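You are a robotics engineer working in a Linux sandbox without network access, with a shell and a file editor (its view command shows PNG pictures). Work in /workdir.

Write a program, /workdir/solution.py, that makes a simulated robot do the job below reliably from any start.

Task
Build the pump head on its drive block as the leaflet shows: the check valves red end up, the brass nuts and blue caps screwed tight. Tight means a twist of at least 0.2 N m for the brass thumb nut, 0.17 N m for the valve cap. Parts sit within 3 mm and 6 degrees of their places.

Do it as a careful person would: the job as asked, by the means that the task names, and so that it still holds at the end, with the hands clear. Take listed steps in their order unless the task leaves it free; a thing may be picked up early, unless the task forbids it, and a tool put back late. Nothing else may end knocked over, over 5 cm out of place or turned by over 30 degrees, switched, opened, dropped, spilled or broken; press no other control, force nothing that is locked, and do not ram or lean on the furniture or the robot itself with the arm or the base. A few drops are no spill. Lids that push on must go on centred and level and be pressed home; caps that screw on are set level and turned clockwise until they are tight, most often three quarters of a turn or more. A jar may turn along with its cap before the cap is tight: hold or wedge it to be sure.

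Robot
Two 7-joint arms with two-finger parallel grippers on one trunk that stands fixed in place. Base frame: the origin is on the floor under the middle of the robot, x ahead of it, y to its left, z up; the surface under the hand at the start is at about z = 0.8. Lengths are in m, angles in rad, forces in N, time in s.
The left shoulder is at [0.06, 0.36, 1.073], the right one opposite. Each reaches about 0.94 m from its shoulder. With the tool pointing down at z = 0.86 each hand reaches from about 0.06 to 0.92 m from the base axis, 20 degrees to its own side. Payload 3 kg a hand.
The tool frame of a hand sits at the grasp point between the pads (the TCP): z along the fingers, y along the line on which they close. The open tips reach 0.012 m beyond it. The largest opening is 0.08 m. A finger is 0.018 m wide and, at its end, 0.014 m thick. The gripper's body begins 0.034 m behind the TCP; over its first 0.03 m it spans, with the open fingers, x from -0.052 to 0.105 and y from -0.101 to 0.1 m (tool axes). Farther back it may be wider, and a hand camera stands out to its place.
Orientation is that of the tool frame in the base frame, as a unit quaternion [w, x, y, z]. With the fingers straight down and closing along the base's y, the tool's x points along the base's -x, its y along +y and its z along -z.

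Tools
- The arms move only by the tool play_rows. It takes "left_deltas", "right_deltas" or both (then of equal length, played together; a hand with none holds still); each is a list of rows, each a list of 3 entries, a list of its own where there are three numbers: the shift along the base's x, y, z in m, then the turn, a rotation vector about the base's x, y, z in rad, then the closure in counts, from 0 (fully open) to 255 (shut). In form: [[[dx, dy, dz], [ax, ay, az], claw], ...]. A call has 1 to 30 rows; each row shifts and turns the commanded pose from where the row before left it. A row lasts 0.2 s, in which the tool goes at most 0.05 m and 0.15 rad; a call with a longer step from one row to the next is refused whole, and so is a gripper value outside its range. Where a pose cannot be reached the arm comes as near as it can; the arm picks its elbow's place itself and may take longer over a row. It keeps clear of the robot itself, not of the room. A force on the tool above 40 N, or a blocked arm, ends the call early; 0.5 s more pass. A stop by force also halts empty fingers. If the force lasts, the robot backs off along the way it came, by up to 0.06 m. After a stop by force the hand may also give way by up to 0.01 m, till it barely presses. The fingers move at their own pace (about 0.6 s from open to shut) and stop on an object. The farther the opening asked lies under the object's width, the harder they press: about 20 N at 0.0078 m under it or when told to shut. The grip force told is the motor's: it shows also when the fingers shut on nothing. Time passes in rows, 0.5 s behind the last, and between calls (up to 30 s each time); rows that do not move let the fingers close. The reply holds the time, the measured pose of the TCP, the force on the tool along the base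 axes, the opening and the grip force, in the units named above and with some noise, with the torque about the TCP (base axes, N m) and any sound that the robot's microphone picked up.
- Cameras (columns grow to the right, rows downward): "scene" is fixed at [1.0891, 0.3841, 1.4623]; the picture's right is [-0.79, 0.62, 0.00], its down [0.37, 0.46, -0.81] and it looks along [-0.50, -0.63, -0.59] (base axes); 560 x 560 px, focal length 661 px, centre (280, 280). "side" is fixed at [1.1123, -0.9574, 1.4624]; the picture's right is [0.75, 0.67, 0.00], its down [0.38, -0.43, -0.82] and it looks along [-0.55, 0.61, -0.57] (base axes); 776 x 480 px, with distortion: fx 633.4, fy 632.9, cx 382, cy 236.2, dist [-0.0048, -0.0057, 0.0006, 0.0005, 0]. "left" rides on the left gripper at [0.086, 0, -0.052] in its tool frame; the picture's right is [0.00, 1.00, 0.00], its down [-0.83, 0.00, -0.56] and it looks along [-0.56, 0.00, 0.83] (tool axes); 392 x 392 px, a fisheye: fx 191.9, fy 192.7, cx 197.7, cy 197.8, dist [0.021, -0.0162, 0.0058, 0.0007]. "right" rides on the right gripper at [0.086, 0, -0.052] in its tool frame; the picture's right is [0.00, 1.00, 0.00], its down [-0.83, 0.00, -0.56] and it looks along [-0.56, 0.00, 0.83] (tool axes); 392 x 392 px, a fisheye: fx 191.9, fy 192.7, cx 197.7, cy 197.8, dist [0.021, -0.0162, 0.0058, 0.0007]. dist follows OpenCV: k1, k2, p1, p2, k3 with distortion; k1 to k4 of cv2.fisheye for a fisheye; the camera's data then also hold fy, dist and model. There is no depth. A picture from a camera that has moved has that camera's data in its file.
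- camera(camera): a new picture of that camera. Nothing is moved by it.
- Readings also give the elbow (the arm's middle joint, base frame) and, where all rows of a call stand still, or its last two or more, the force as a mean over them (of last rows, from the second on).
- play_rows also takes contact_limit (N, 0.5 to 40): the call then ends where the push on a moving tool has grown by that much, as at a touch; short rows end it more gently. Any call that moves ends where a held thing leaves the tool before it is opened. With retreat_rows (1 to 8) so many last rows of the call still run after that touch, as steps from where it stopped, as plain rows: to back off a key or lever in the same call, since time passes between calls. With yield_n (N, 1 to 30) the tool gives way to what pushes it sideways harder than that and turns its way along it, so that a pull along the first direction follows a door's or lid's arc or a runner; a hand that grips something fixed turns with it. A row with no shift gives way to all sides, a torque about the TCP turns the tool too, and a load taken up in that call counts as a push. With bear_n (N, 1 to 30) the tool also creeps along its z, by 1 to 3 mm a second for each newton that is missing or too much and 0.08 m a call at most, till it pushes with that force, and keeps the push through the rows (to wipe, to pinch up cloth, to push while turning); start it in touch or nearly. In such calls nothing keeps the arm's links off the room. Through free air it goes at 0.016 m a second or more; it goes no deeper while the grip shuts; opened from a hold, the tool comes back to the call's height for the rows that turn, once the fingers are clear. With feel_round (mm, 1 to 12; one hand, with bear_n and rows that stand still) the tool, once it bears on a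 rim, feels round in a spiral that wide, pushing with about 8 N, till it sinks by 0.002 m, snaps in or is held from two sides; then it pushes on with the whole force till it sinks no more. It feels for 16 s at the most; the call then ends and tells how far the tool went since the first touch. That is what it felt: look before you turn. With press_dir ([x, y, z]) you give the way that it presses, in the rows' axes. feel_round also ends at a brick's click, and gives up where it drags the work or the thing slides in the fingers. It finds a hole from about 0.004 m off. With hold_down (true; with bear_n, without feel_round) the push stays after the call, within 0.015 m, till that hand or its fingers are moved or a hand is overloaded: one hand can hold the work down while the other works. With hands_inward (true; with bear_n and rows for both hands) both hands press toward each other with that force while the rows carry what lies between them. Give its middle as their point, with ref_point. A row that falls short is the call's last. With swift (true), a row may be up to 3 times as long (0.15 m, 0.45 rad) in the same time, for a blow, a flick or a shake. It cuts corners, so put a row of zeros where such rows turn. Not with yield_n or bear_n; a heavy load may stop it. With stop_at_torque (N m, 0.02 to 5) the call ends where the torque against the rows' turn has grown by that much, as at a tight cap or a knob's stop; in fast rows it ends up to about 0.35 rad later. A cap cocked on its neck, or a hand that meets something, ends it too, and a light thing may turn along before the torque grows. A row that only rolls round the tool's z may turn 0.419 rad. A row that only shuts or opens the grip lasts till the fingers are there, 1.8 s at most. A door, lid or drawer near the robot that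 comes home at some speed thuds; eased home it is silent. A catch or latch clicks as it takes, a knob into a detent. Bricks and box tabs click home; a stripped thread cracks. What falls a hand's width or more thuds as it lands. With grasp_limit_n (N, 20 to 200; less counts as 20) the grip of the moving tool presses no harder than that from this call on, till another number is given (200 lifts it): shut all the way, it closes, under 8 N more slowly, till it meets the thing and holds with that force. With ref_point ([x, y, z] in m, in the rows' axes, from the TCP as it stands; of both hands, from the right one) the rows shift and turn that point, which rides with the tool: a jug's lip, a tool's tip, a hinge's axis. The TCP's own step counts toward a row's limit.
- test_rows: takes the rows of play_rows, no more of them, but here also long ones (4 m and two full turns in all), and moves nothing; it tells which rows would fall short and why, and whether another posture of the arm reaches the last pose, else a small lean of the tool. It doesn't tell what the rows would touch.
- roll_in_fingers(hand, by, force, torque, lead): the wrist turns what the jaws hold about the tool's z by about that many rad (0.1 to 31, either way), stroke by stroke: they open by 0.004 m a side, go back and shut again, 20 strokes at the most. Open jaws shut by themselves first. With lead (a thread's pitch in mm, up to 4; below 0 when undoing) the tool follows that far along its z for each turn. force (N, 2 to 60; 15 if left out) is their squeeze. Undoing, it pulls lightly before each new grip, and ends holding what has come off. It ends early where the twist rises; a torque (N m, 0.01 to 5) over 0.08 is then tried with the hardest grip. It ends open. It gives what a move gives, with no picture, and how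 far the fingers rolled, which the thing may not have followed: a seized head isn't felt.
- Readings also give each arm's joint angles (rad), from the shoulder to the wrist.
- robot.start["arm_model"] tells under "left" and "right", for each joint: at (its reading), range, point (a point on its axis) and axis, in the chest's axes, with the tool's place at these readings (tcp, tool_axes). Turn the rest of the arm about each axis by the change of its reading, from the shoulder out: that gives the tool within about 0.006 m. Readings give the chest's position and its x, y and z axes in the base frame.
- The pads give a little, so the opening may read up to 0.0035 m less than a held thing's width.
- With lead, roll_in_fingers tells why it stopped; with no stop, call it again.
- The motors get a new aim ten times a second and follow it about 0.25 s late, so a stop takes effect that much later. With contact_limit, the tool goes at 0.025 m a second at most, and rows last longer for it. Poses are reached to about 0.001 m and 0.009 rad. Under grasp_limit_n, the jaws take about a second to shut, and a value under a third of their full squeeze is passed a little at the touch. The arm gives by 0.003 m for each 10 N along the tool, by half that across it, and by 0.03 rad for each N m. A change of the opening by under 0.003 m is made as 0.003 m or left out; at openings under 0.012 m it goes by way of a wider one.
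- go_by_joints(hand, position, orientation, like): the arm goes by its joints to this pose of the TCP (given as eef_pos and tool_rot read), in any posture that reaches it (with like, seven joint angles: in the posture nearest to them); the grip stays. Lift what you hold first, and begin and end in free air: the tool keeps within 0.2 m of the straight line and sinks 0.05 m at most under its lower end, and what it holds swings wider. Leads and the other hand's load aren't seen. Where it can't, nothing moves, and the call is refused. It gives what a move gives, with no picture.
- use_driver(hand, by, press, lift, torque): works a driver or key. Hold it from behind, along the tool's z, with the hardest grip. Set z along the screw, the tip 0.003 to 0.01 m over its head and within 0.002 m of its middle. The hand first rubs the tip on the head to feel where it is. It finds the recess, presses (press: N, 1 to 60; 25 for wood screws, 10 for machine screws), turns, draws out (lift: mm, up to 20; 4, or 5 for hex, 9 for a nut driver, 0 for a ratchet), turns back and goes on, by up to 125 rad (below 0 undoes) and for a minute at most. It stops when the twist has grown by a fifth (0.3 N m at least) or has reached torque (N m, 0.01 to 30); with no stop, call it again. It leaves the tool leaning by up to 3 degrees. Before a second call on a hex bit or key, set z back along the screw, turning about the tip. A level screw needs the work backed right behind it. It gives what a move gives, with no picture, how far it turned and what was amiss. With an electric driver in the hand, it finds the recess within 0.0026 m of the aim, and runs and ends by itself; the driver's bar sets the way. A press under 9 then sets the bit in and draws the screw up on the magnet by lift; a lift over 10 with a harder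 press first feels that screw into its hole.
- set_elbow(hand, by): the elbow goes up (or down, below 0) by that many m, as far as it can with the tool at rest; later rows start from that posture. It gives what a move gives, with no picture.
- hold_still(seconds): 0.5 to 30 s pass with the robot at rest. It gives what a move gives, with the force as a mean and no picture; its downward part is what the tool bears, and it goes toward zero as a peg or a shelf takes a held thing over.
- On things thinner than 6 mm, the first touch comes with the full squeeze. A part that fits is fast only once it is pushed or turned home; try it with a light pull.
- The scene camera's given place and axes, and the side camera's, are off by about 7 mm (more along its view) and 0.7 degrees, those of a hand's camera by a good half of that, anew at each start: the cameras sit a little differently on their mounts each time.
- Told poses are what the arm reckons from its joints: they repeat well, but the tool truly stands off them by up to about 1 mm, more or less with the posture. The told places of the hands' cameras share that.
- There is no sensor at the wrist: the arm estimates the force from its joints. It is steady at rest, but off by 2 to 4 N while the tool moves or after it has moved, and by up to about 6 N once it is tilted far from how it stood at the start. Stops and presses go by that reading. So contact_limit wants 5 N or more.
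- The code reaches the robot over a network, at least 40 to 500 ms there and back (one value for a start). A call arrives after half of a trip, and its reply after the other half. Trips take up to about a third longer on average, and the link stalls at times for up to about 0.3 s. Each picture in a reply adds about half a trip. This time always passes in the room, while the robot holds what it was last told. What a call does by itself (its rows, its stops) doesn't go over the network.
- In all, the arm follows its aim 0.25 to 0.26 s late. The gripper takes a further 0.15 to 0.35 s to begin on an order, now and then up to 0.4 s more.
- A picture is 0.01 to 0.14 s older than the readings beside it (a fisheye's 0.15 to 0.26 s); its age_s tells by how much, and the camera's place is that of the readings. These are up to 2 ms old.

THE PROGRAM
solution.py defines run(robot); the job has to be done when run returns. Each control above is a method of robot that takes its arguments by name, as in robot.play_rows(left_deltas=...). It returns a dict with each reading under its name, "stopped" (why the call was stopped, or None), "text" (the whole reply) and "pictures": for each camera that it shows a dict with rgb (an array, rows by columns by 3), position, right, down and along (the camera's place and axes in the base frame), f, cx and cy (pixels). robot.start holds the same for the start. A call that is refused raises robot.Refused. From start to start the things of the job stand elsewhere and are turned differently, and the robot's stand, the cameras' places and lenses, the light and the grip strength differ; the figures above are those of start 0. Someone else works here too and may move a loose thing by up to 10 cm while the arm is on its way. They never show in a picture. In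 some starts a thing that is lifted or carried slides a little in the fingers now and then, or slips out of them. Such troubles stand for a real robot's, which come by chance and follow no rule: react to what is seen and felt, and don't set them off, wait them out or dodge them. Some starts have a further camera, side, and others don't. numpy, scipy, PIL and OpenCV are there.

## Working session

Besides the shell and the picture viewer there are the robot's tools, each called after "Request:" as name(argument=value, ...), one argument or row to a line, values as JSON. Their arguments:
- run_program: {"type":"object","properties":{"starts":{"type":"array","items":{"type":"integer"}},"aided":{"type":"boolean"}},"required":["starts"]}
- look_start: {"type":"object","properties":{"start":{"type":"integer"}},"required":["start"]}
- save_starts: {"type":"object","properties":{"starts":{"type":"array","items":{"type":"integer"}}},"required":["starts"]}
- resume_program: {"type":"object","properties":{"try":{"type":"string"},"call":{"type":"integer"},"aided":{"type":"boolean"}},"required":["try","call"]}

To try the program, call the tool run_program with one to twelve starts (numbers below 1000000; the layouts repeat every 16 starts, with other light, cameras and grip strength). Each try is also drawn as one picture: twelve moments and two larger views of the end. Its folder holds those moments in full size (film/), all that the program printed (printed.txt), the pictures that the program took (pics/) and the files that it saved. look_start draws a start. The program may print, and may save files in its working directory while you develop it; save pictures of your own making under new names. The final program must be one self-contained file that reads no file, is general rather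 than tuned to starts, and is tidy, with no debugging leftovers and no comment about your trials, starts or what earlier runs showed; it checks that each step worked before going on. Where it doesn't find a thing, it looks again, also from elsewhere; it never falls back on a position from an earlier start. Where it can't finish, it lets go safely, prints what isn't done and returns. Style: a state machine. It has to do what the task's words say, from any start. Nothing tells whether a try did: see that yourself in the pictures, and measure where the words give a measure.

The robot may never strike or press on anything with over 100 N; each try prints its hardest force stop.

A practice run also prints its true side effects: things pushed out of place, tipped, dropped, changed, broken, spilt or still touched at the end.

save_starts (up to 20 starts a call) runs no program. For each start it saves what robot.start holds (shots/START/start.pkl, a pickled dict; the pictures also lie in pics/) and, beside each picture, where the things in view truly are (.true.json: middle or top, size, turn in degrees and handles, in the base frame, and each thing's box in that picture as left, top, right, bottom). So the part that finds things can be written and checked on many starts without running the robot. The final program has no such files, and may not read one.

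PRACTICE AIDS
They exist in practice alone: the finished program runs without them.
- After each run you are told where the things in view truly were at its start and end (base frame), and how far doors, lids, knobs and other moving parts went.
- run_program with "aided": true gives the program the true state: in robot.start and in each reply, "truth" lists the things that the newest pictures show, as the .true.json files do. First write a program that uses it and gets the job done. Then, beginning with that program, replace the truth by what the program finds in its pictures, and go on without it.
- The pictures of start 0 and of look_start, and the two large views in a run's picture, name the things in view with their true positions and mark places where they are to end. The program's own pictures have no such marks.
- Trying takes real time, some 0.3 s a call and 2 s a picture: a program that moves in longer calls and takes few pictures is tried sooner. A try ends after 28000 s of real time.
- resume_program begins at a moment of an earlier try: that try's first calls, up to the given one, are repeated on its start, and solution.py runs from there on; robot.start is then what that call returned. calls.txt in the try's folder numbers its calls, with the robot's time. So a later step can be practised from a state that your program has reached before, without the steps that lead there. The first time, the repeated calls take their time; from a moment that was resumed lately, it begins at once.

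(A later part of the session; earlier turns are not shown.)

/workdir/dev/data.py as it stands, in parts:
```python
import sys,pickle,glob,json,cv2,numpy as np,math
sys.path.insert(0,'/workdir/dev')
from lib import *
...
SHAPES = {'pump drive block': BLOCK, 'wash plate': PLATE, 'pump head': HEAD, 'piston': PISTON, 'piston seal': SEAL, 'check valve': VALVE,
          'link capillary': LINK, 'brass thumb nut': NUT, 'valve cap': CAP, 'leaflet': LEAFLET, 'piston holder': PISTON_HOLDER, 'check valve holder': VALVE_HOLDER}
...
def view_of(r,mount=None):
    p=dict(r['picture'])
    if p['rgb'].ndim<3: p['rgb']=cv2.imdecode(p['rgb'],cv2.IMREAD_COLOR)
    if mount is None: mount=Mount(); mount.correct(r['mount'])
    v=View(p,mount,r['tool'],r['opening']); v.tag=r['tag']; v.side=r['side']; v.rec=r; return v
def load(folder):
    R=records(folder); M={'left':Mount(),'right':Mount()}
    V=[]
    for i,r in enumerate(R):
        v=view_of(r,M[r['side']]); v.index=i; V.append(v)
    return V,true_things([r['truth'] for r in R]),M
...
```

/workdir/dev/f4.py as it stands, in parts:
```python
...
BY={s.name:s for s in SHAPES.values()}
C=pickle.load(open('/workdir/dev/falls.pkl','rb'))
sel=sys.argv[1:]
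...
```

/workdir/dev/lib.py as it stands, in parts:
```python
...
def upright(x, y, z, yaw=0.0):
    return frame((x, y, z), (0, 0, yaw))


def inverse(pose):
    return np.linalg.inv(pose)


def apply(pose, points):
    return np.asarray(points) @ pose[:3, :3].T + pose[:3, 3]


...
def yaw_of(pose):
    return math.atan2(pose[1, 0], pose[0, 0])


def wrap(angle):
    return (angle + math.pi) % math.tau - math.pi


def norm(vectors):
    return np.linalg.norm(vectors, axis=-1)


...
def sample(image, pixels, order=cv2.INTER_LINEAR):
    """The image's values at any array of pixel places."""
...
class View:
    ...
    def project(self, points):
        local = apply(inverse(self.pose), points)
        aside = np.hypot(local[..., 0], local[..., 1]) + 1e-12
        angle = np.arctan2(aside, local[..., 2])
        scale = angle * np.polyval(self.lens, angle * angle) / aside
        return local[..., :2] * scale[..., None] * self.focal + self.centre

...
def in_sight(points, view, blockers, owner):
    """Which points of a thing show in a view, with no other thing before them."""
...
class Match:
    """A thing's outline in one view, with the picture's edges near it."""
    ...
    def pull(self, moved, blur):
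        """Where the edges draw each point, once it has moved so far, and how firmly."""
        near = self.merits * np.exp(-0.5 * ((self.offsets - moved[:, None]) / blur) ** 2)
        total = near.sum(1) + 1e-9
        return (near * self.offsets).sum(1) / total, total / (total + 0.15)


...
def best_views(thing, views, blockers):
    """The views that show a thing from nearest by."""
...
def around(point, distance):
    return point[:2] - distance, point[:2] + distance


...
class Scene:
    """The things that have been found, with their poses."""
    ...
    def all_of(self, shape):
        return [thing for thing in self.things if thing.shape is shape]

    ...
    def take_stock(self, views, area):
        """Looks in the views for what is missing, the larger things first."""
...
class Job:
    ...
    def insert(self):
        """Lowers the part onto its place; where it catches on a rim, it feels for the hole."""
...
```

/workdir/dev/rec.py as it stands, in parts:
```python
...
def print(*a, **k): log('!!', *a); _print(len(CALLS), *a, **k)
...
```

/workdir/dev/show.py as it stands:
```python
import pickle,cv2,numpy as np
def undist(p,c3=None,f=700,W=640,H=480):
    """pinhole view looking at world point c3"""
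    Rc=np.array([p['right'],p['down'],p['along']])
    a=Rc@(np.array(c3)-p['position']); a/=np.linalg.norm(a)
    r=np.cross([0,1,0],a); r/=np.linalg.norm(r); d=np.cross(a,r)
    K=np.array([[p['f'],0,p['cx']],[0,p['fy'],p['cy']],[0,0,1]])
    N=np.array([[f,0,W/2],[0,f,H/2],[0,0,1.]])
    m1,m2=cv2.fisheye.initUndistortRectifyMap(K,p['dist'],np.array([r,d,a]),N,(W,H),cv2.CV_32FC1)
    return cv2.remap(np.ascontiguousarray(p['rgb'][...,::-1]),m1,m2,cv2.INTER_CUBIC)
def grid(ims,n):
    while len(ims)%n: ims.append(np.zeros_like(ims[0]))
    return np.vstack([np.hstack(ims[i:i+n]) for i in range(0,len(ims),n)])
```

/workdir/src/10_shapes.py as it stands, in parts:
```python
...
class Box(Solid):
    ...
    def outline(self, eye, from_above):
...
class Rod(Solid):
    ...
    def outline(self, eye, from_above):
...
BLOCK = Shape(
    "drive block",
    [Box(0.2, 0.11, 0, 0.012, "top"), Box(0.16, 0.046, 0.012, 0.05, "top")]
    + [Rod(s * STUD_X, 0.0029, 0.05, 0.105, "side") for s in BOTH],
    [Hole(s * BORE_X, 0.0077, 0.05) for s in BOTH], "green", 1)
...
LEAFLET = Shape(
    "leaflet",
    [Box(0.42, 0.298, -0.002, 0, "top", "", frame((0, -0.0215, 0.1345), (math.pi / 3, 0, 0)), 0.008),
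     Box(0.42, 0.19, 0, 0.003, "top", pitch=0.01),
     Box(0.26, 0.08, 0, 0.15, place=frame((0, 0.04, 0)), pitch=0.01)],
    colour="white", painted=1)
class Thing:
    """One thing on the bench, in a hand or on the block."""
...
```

View /workdir/v/a.png

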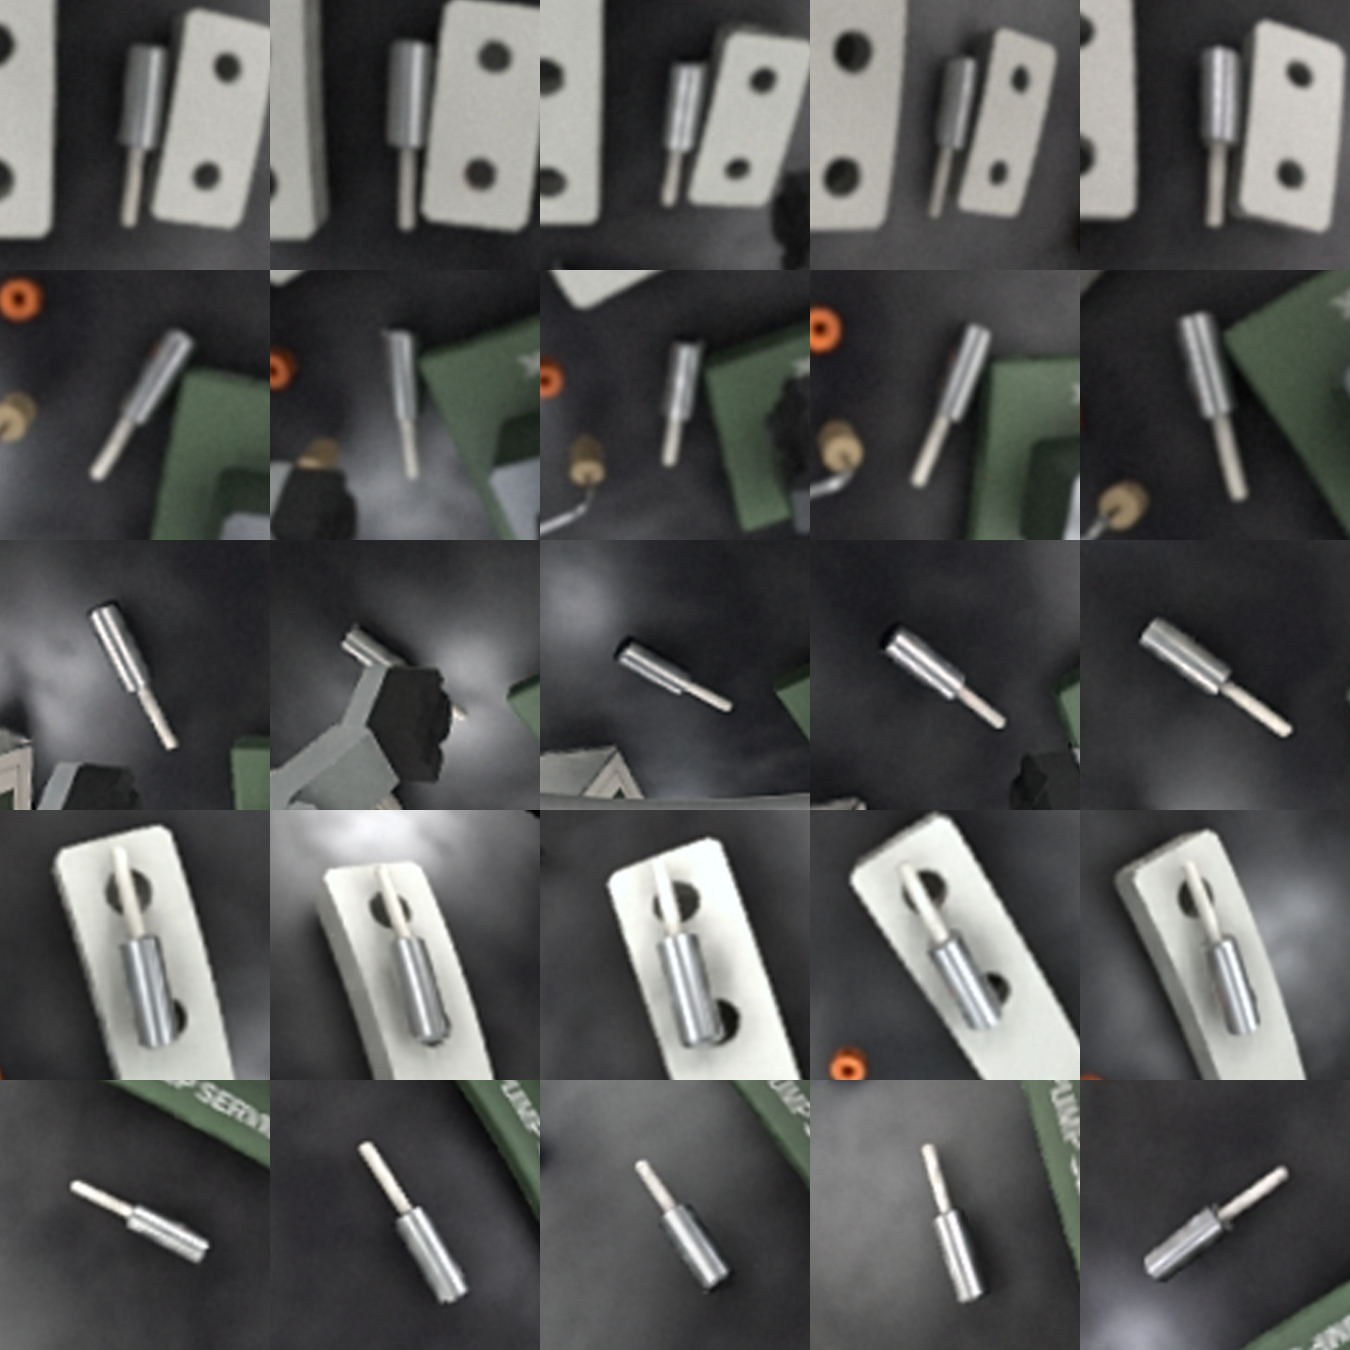

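```bash
cd /workdir && export OMP_NUM_THREADS=1; cat > dev/f5.py <<'E'
import sys,time; sys.path.insert(0,'/workdir/dev')
from data import *
np.set_printoptions(precision=2)
BY={s.name:s for s in SHAPES.values()}
C=pickle.load(open('/workdir/dev/falls.pkl','rb'))
def groups(t,views,blockers):
    G={}
    for v in best_views(t,views,blockers):
        P,al,out,dark=t.shape.outline(apply(inverse(t.pose),v.eye)); sh=in_sight(apply(t.pose,P),v,blockers,t); P,al=P[sh],al[sh]
        m=Match(t,v,blockers,2.0); w=m.pull(np.zeros(len(m.pixels)),.7)[1]
        for p,a,x in zip(P,al,w):
            k=('B' if p[2]<.036 else 'R')+('+' if p[0]>0 else '-') if abs(a[2])>.9 else f'r{p[2]*1e3:.0f}'
            G.setdefault(k,[]).append(x)
    return ' '.join(f"{k}:{np.mean(G[k]):.2f}({len(G[k])})" if k in G else '-' for k in 'B+ B- R+ R- r0 r36 r66'.split())
def tan(t,views):
    P=apply(t.pose,np.linspace((0,0,.04),(0,0,.062),8)); o=[]
    for v in best_views(t,views,[]):
        c=np.median(sample(v.picture.pixels*v.picture.gains,v.project(P)),0); z=c[0]-(c[1]+c[2])/2+.866j*(c[1]-c[2]); o.append(f"{c[1]/v.picture.brightness:.1f}/{abs(z):.0f}/{np.angle(z,deg=True):.0f}")
    return ' '.join(o)
for l,r,th,s,T,c in C:
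    if s!='piston' or not any(x['tilt']>50 for x in T) or 'start3' in l: continue
    shape=BY[s]; V=[view_of(x) for x in r]
    sc=Scene(); sc.things=[Thing(BY[n],p) for n,p in th]
    if not sc.all_of(LEAFLET): sc.things.append(Thing(LEAFLET,upright(2,2,.8)))
    if not sc.all_of(BLOCK): sc.things.append(Thing(BLOCK,upright(2,3,.8)))
    sc.astray={shape}; sc.missing=lambda:[shape]; got=[]; lib.note=lambda k,sh,f: got.extend(f)
    sc.take_stock(V,around(np.array(c),.2))
    def d(t): return min((norm(np.subtract(x['centre'],t.middle)) for x in T),default=9)
    print(l); seen=[]
    for f in got:
        t=f.thing
        if t.tilt<1 or any(norm(t.middle-o.middle)<.002 and abs(wrap(yaw_of(t.pose)-yaw_of(o.pose)))<.2 for o in seen): continue
        seen.append(t)
        print(f"  {f.merit:.2f} d{d(t)*1e3:3.0f} y{math.degrees(yaw_of(t.pose)):4.0f} t{math.degrees(t.tilt):3.0f}",groups(t,V,[]),'|',tan(t,V))
        if len(seen)>3: break
E
timeout 550 python3 dev/f5.py
```

```text
start10/drop12
  0.59 d157 y  70 t102 B+:0.84(10) - - - r0:0.38(6) - - | 0.7/2/-72
  0.59 d  0 y   5 t 90 B+:0.51(48) B-:0.51(48) R+:0.78(39) R-:0.84(39) r0:0.43(62) r36:0.29(56) r66:0.60(36) | 1.0/9/44 1.1/11/39 1.1/11/31 1.2/10/41
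  0.58 d  4 y   2 t 98 B+:0.82(48) B-:0.52(48) R+:0.76(39) R-:0.73(39) r0:0.37(75) r36:0.23(55) r66:0.58(36) | 1.0/9/43 1.2/11/39 1.1/11/34 1.1/10/41
  0.49 d  4 y -26 t100 B+:0.19(43) B-:0.69(48) R+:0.80(34) R-:0.69(34) r0:0.29(74) r36:0.09(48) r66:0.64(32) | 1.2/12/32 1.4/10/44 1.1/9/36 1.2/9/48
start10/drop13
  0.48 d  2 y -28 t 90 B+:0.16(48) B-:0.63(48) R+:0.77(38) R-:0.74(38) r0:0.25(71) r36:0.15(57) r66:0.54(32) | 1.1/11/43 1.2/10/42 1.2/12/44 0.9/6/42
  0.46 d  3 y 152 t 90 B+:0.03(48) B-:0.73(48) R+:0.70(40) R-:0.60(40) r0:0.18(37) r36:0.05(71) r66:0.50(44) | 1.0/1/-143 0.8/3/-140 1.0/1/-106 0.9/4/-153
  0.41 d  5 y -27 t 81 B+:0.22(48) B-:0.73(48) R+:0.44(39) R-:0.55(39) r0:0.33(67) r36:0.12(64) r66:0.12(36) | 1.1/11/43 1.0/8/46 0.4/2/33 1.0/5/37
  0.39 d  6 y 149 t 79 B+:0.02(48) B-:0.62(48) R+:0.55(40) R-:0.63(40) r0:0.00(24) r36:0.11(74) r66:0.36(48) | 0.9/2/-125 0.9/4/-136 1.1/1/-126 0.9/4/-155
start14/drop12
  0.58 d  1 y-178 t 90 B+:0.74(48) B-:0.66(48) R+:0.66(40) R-:0.63(40) r0:0.54(52) r36:0.36(55) r66:0.39(35) | 1.5/13/37 1.5/14/36 1.3/18/39 1.5/9/40
  0.57 d  1 y  36 t 90 B+:0.18(47) B-:0.66(38) R+:0.83(25) R-:0.81(21) r0:0.57(78) r36:0.17(34) r66:0.60(23) | 1.4/16/46 1.6/16/27 0.4/3/44 1.4/11/31
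  0.56 d  4 y-146 t 90 B+:0.15(24) B-:0.71(36) R+:0.67(36) R-:0.71(37) r0:0.29(21) r36:0.04(47) r66:0.51(48) | 1.1/4/57 1.1/2/-110 1.5/7/19 0.9/3/-130
  0.49 d145 y-143 t102 B+:0.75(7) - R+:0.46(10) R-:0.79(8) - r36:0.32(8) r66:0.40(19) | 0.3/7/-156 0.6/6/-148
start14/drop13
  0.57 d  1 y  35 t 90 B+:0.26(48) B-:0.63(48) R+:0.83(38) R-:0.82(38) r0:0.51(75) r36:0.27(56) r66:0.59(32) | 1.3/16/37 1.4/17/22 1.4/14/36 1.4/13/31
  0.47 d202 y-160 t 90 B+:0.56(33) B-:0.41(36) R+:0.38(36) R-:0.53(35) - r36:0.32(57) r66:0.34(48) | 0.9/8/83 0.8/7/78 0.5/2/-45 1.0/7/79
  0.45 d  4 y-144 t 95 B+:0.07(48) B-:0.76(48) R+:0.71(40) R-:0.68(40) r0:0.16(57) r36:0.06(69) r66:0.58(44) | 1.2/4/12 1.4/3/-55 0.9/3/-140 1.1/1/-100
  0.44 d177 y-161 t 90 B+:0.32(24) B-:0.39(24) R+:0.53(27) R-:0.58(29) - r36:0.13(43) r66:0.38(36) | 0.9/7/82 0.6/2/-114 0.6/5/-167
start8/drop12
  0.55 d  1 y  19 t 90 B+:0.62(48) B-:0.13(48) R+:0.82(40) R-:0.68(40) r0:0.54(58) r36:0.29(64) r66:0.48(37) | 1.5/11/27 1.8/5/32 1.4/8/33 1.1/7/46
  0.49 d  1 y-169 t 90 B+:0.23(48) B-:0.54(48) R+:0.65(40) R-:0.78(40) r0:0.20(68) r36:0.04(56) r66:0.61(36) | 1.2/3/-130 1.1/2/-126 1.2/3/-138 1.1/2/-161
  0.41 d  5 y-155 t 99 B+:0.70(48) B-:0.02(48) R+:0.62(39) R-:0.62(39) r0:0.04(66) r36:0.20(65) r66:0.53(37) | 1.4/5/-139 1.3/3/-120 1.2/2/-154 1.0/1/173
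  0.38 d224 y 152 t 97 B+:0.47(10) B-:0.31(6) R+:0.24(10) R-:0.58(10) - r36:0.18(19) r66:0.50(12) | 1.0/5/-176
start7#54
  0.58 d  1 y  -1 t 90 B+:0.74(48) B-:0.71(48) R+:0.73(39) R-:0.71(39) r0:0.41(66) r36:0.41(63) r66:0.40(35) | 1.4/12/47 1.5/4/179 1.5/6/88 1.4/12/55
  0.48 d255 y -77 t 80 B+:0.56(24) B-:0.68(24) R+:0.52(20) R-:0.62(20) - r36:0.18(37) r66:0.30(24) | 0.9/9/116 0.9/8/122
  0.47 d257 y -77 t 97 B+:0.58(24) B-:0.64(24) R+:0.77(20) R-:0.55(20) r0:0.18(12) r36:0.16(37) r66:0.25(24) | 0.9/7/116 0.9/7/119
  0.44 d208 y -82 t 90 B+:0.58(24) B-:0.58(24) R+:0.47(20) R-:0.38(20) r0:0.07(13) r36:0.10(40) r66:0.14(21) | 0.4/15/113 0.5/17/113
start9#41
  0.55 d  1 y -77 t 90 B+:0.41(48) B-:0.66(48) R+:0.79(39) R-:0.72(39) r0:0.39(66) r36:0.32(62) r66:0.55(40) | 1.4/12/49 1.2/13/42 1.2/16/41 1.2/15/41
  0.48 d207 y   2 t 95 B+:0.81(24) B-:0.03(18) R+:0.60(8) R-:0.79(8) r0:0.47(49) r36:0.13(12) r66:0.34(8) | 0.9/11/48 1.1/11/55 0.4/3/-96
  0.47 d217 y   2 t 90 B+:0.85(18) B-:0.01(15) R+:0.58(8) R-:0.72(8) r0:0.33(42) r36:0.21(12) - | 0.9/13/47 0.4/1/19
  0.46 d175 y 152 t102 B+:0.74(24) B-:0.33(16) R+:0.21(30) R-:0.68(28) r0:0.12(6) r36:0.32(46) r66:0.36(35) | 0.9/8/115 0.9/11/122 0.6/8/111
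start2#41
  0.57 d  1 y 110 t 90 B+:0.14(48) B-:0.75(48) R+:0.84(39) R-:0.84(39) r0:0.42(61) r36:0.24(63) r66:0.51(37) | 1.2/9/58 1.1/11/53 1.3/11/47 1.3/13/53
  0.45 d154 y 174 t 80 B+:0.50(11) B-:0.55(8) R+:0.73(24) R-:0.53(26) - r36:0.05(22) r66:0.17(36) | 0.8/11/53 0.9/13/53 0.8/13/52
  0.45 d179 y 142 t 71 B+:0.63(12) B-:0.76(12) R+:0.79(11) R-:0.40(10) - r36:0.19(19) r66:0.17(18) | 0.9/14/43 1.0/16/48
  0.40 d159 y 175 t 95 B+:0.35(12) B-:0.18(7) R+:0.70(20) R-:0.41(20) - r36:0.18(29) r66:0.41(24) | 0.6/19/104 0.7/14/110
start13#41
  0.60 d  1 y  55 t 90 B+:0.59(48) B-:0.34(48) R+:0.85(39) R-:0.82(39) r0:0.54(67) r36:0.34(57) r66:0.58(36) | 1.1/10/48 1.1/9/23 1.2/9/43 1.1/9/26
  0.49 d  4 y-130 t 90 B+:0.07(48) B-:0.75(48) R+:0.66(39) R-:0.74(39) r0:0.17(45) r36:0.05(69) r66:0.42(42) | 0.9/3/-151 0.9/8/-119 0.8/5/-141 1.1/3/-75
  0.43 d 65 y  56 t 90 B+:0.70(48) B-:0.24(48) R+:0.40(39) R-:0.65(39) r0:0.27(58) r36:0.21(65) r66:0.44(37) | 0.8/7/76 0.8/4/111 0.7/7/88 0.6/8/103
  0.43 d  7 y-132 t 79 B+:0.06(48) B-:0.64(48) R+:0.69(40) R-:0.62(40) r0:0.20(45) r36:0.11(68) r66:0.40(44) | 1.1/4/-143 0.9/4/-100 0.9/2/-164 1.0/2/34
```

```bash
cd /workdir && export OMP_NUM_THREADS=1; python3 - <<'E'
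import pickle,glob
for f in sorted(glob.glob('runs/02[456]_start*/calls.pkl')):
    C=pickle.load(open(f,'rb')); 
    for i,c in enumerate(C):
        r=c['reply']; s=c['side']
        if c['held'] and s+'_gripper_force' in r and (r[s+'_gripper_force']<12 or r[s+'_grip_width']<.004 or 'left the' in (r['stopped'] or '') or 'held' in (r['stopped'] or '')):
            print(f[5:-10],i,c['tag'],c['held'][0],r[s+'_gripper_force'],r[s+'_grip_width'],(r['stopped'] or '')[:150])
E
```

```text
024_start15 404 insert brass thumb nut 30.1 0.0247 stopped in row 3 (right hand): it sank and bears again, or is held from two sides; the commanded pose is now the measured one
024_start15 630 insert brass thumb nut 30.6 0.0255 stopped in row 3 (right hand): it sank and bears again, or is held from two sides; the commanded pose is now the measured one
024_start7 134 carry piston 23.8 0.0 stopped in row 5 (right hand): the held thing left the tool; the commanded pose is now the measured one
024_start9 103 carry piston 20.5 0.0 stopped in row 7 (right hand): the held thing left the tool; the commanded pose is now the measured one
025_start0 329 insert brass thumb nut 19.4 0.025 stopped in row 3 (right hand): it sank and bears again, or is held from two sides; the commanded pose is now the measured one
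025_start0 452 insert brass thumb nut 19.6 0.0256 stopped in row 3 (right hand): it sank and bears again, or is held from two sides; the commanded pose is now the measured one
025_start0 759 insert valve cap 19.5 0.0226 stopped in row 3 (right hand): it sank and bears again, or is held from two sides; the commanded pose is now the measured one
025_start0 851 insert valve cap 19.8 0.0226 stopped in row 3 (right hand): it sank and bears again, or is held from two sides; the commanded pose is now the measured one
025_start2 103 carry piston 29.8 0.0 stopped in row 4 (right hand): the held thing left the tool; the commanded pose is now the measured one
025_start2 377 insert brass thumb nut 38.8 0.0252 stopped in row 3 (right hand): it sank and bears again, or is held from two sides; the commanded pose is now the measured one
025_start2 497 insert brass thumb nut 39.0 0.0247 stopped in row 3 (right hand): it sank and bears again, or is held from two sides; the commanded pose is now the measured one
025_start2 693 insert valve cap 39.2 0.0218 stopped in row 3 (right hand): it sank and bears again, or is held from two sides; the commanded pose is now the measured one
025_start2 785 insert valve cap 39.2 0.0218 stopped in row 3 (right hand): it sank and bears again, or is held from two sides; the commanded pose is now the measured one
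025_start7 328 insert brass thumb nut 33.8 0.0248 stopped in row 3 (right hand): it sank and bears again, or is held from two sides; the commanded pose is now the measured one
025_start7 448 insert brass thumb nut 33.7 0.0248 stopped in row 3 (right hand): it sank and bears again, or is held from two sides; the commanded pose is now the measured one
025_start7 690 insert valve cap 34.2 0.022 stopped in row 3 (right hand): it sank and bears again, or is held from two sides; the commanded pose is now the measured one
025_start7 783 insert valve cap 34.0 0.022 stopped in row 3 (right hand): it sank and bears again, or is held from two sides; the commanded pose is now the measured one
026_start11 171 carry wash plate 13.3 0.0 stopped in row 5 (right hand): the held thing left the tool; the commanded pose is now the measured one
026_start12 97 carry piston 26.8 0.0 stopped in row 5 (right hand): the held thing left the tool; the commanded pose is now the measured one
026_start12 199 set_down wash plate 27.0 0.0 stopped in row 7 (right hand): the held thing left the tool; the commanded pose is now the measured one
026_start13 96 carry piston 28.9 0.0 stopped in row 8 (right hand): the held thing left the tool; the commanded pose is now the measured one
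026_start13 353 carry brass thumb nut 32.8 0.0 stopped in row 10 (right hand): the held thing left the tool; the commanded pose is now the measured one
026_start6 956 insert valve cap 27.3 0.0219 stopped in row 3 (left hand): it sank and bears again, or is held from two sides; the commanded pose is now the measured one
```

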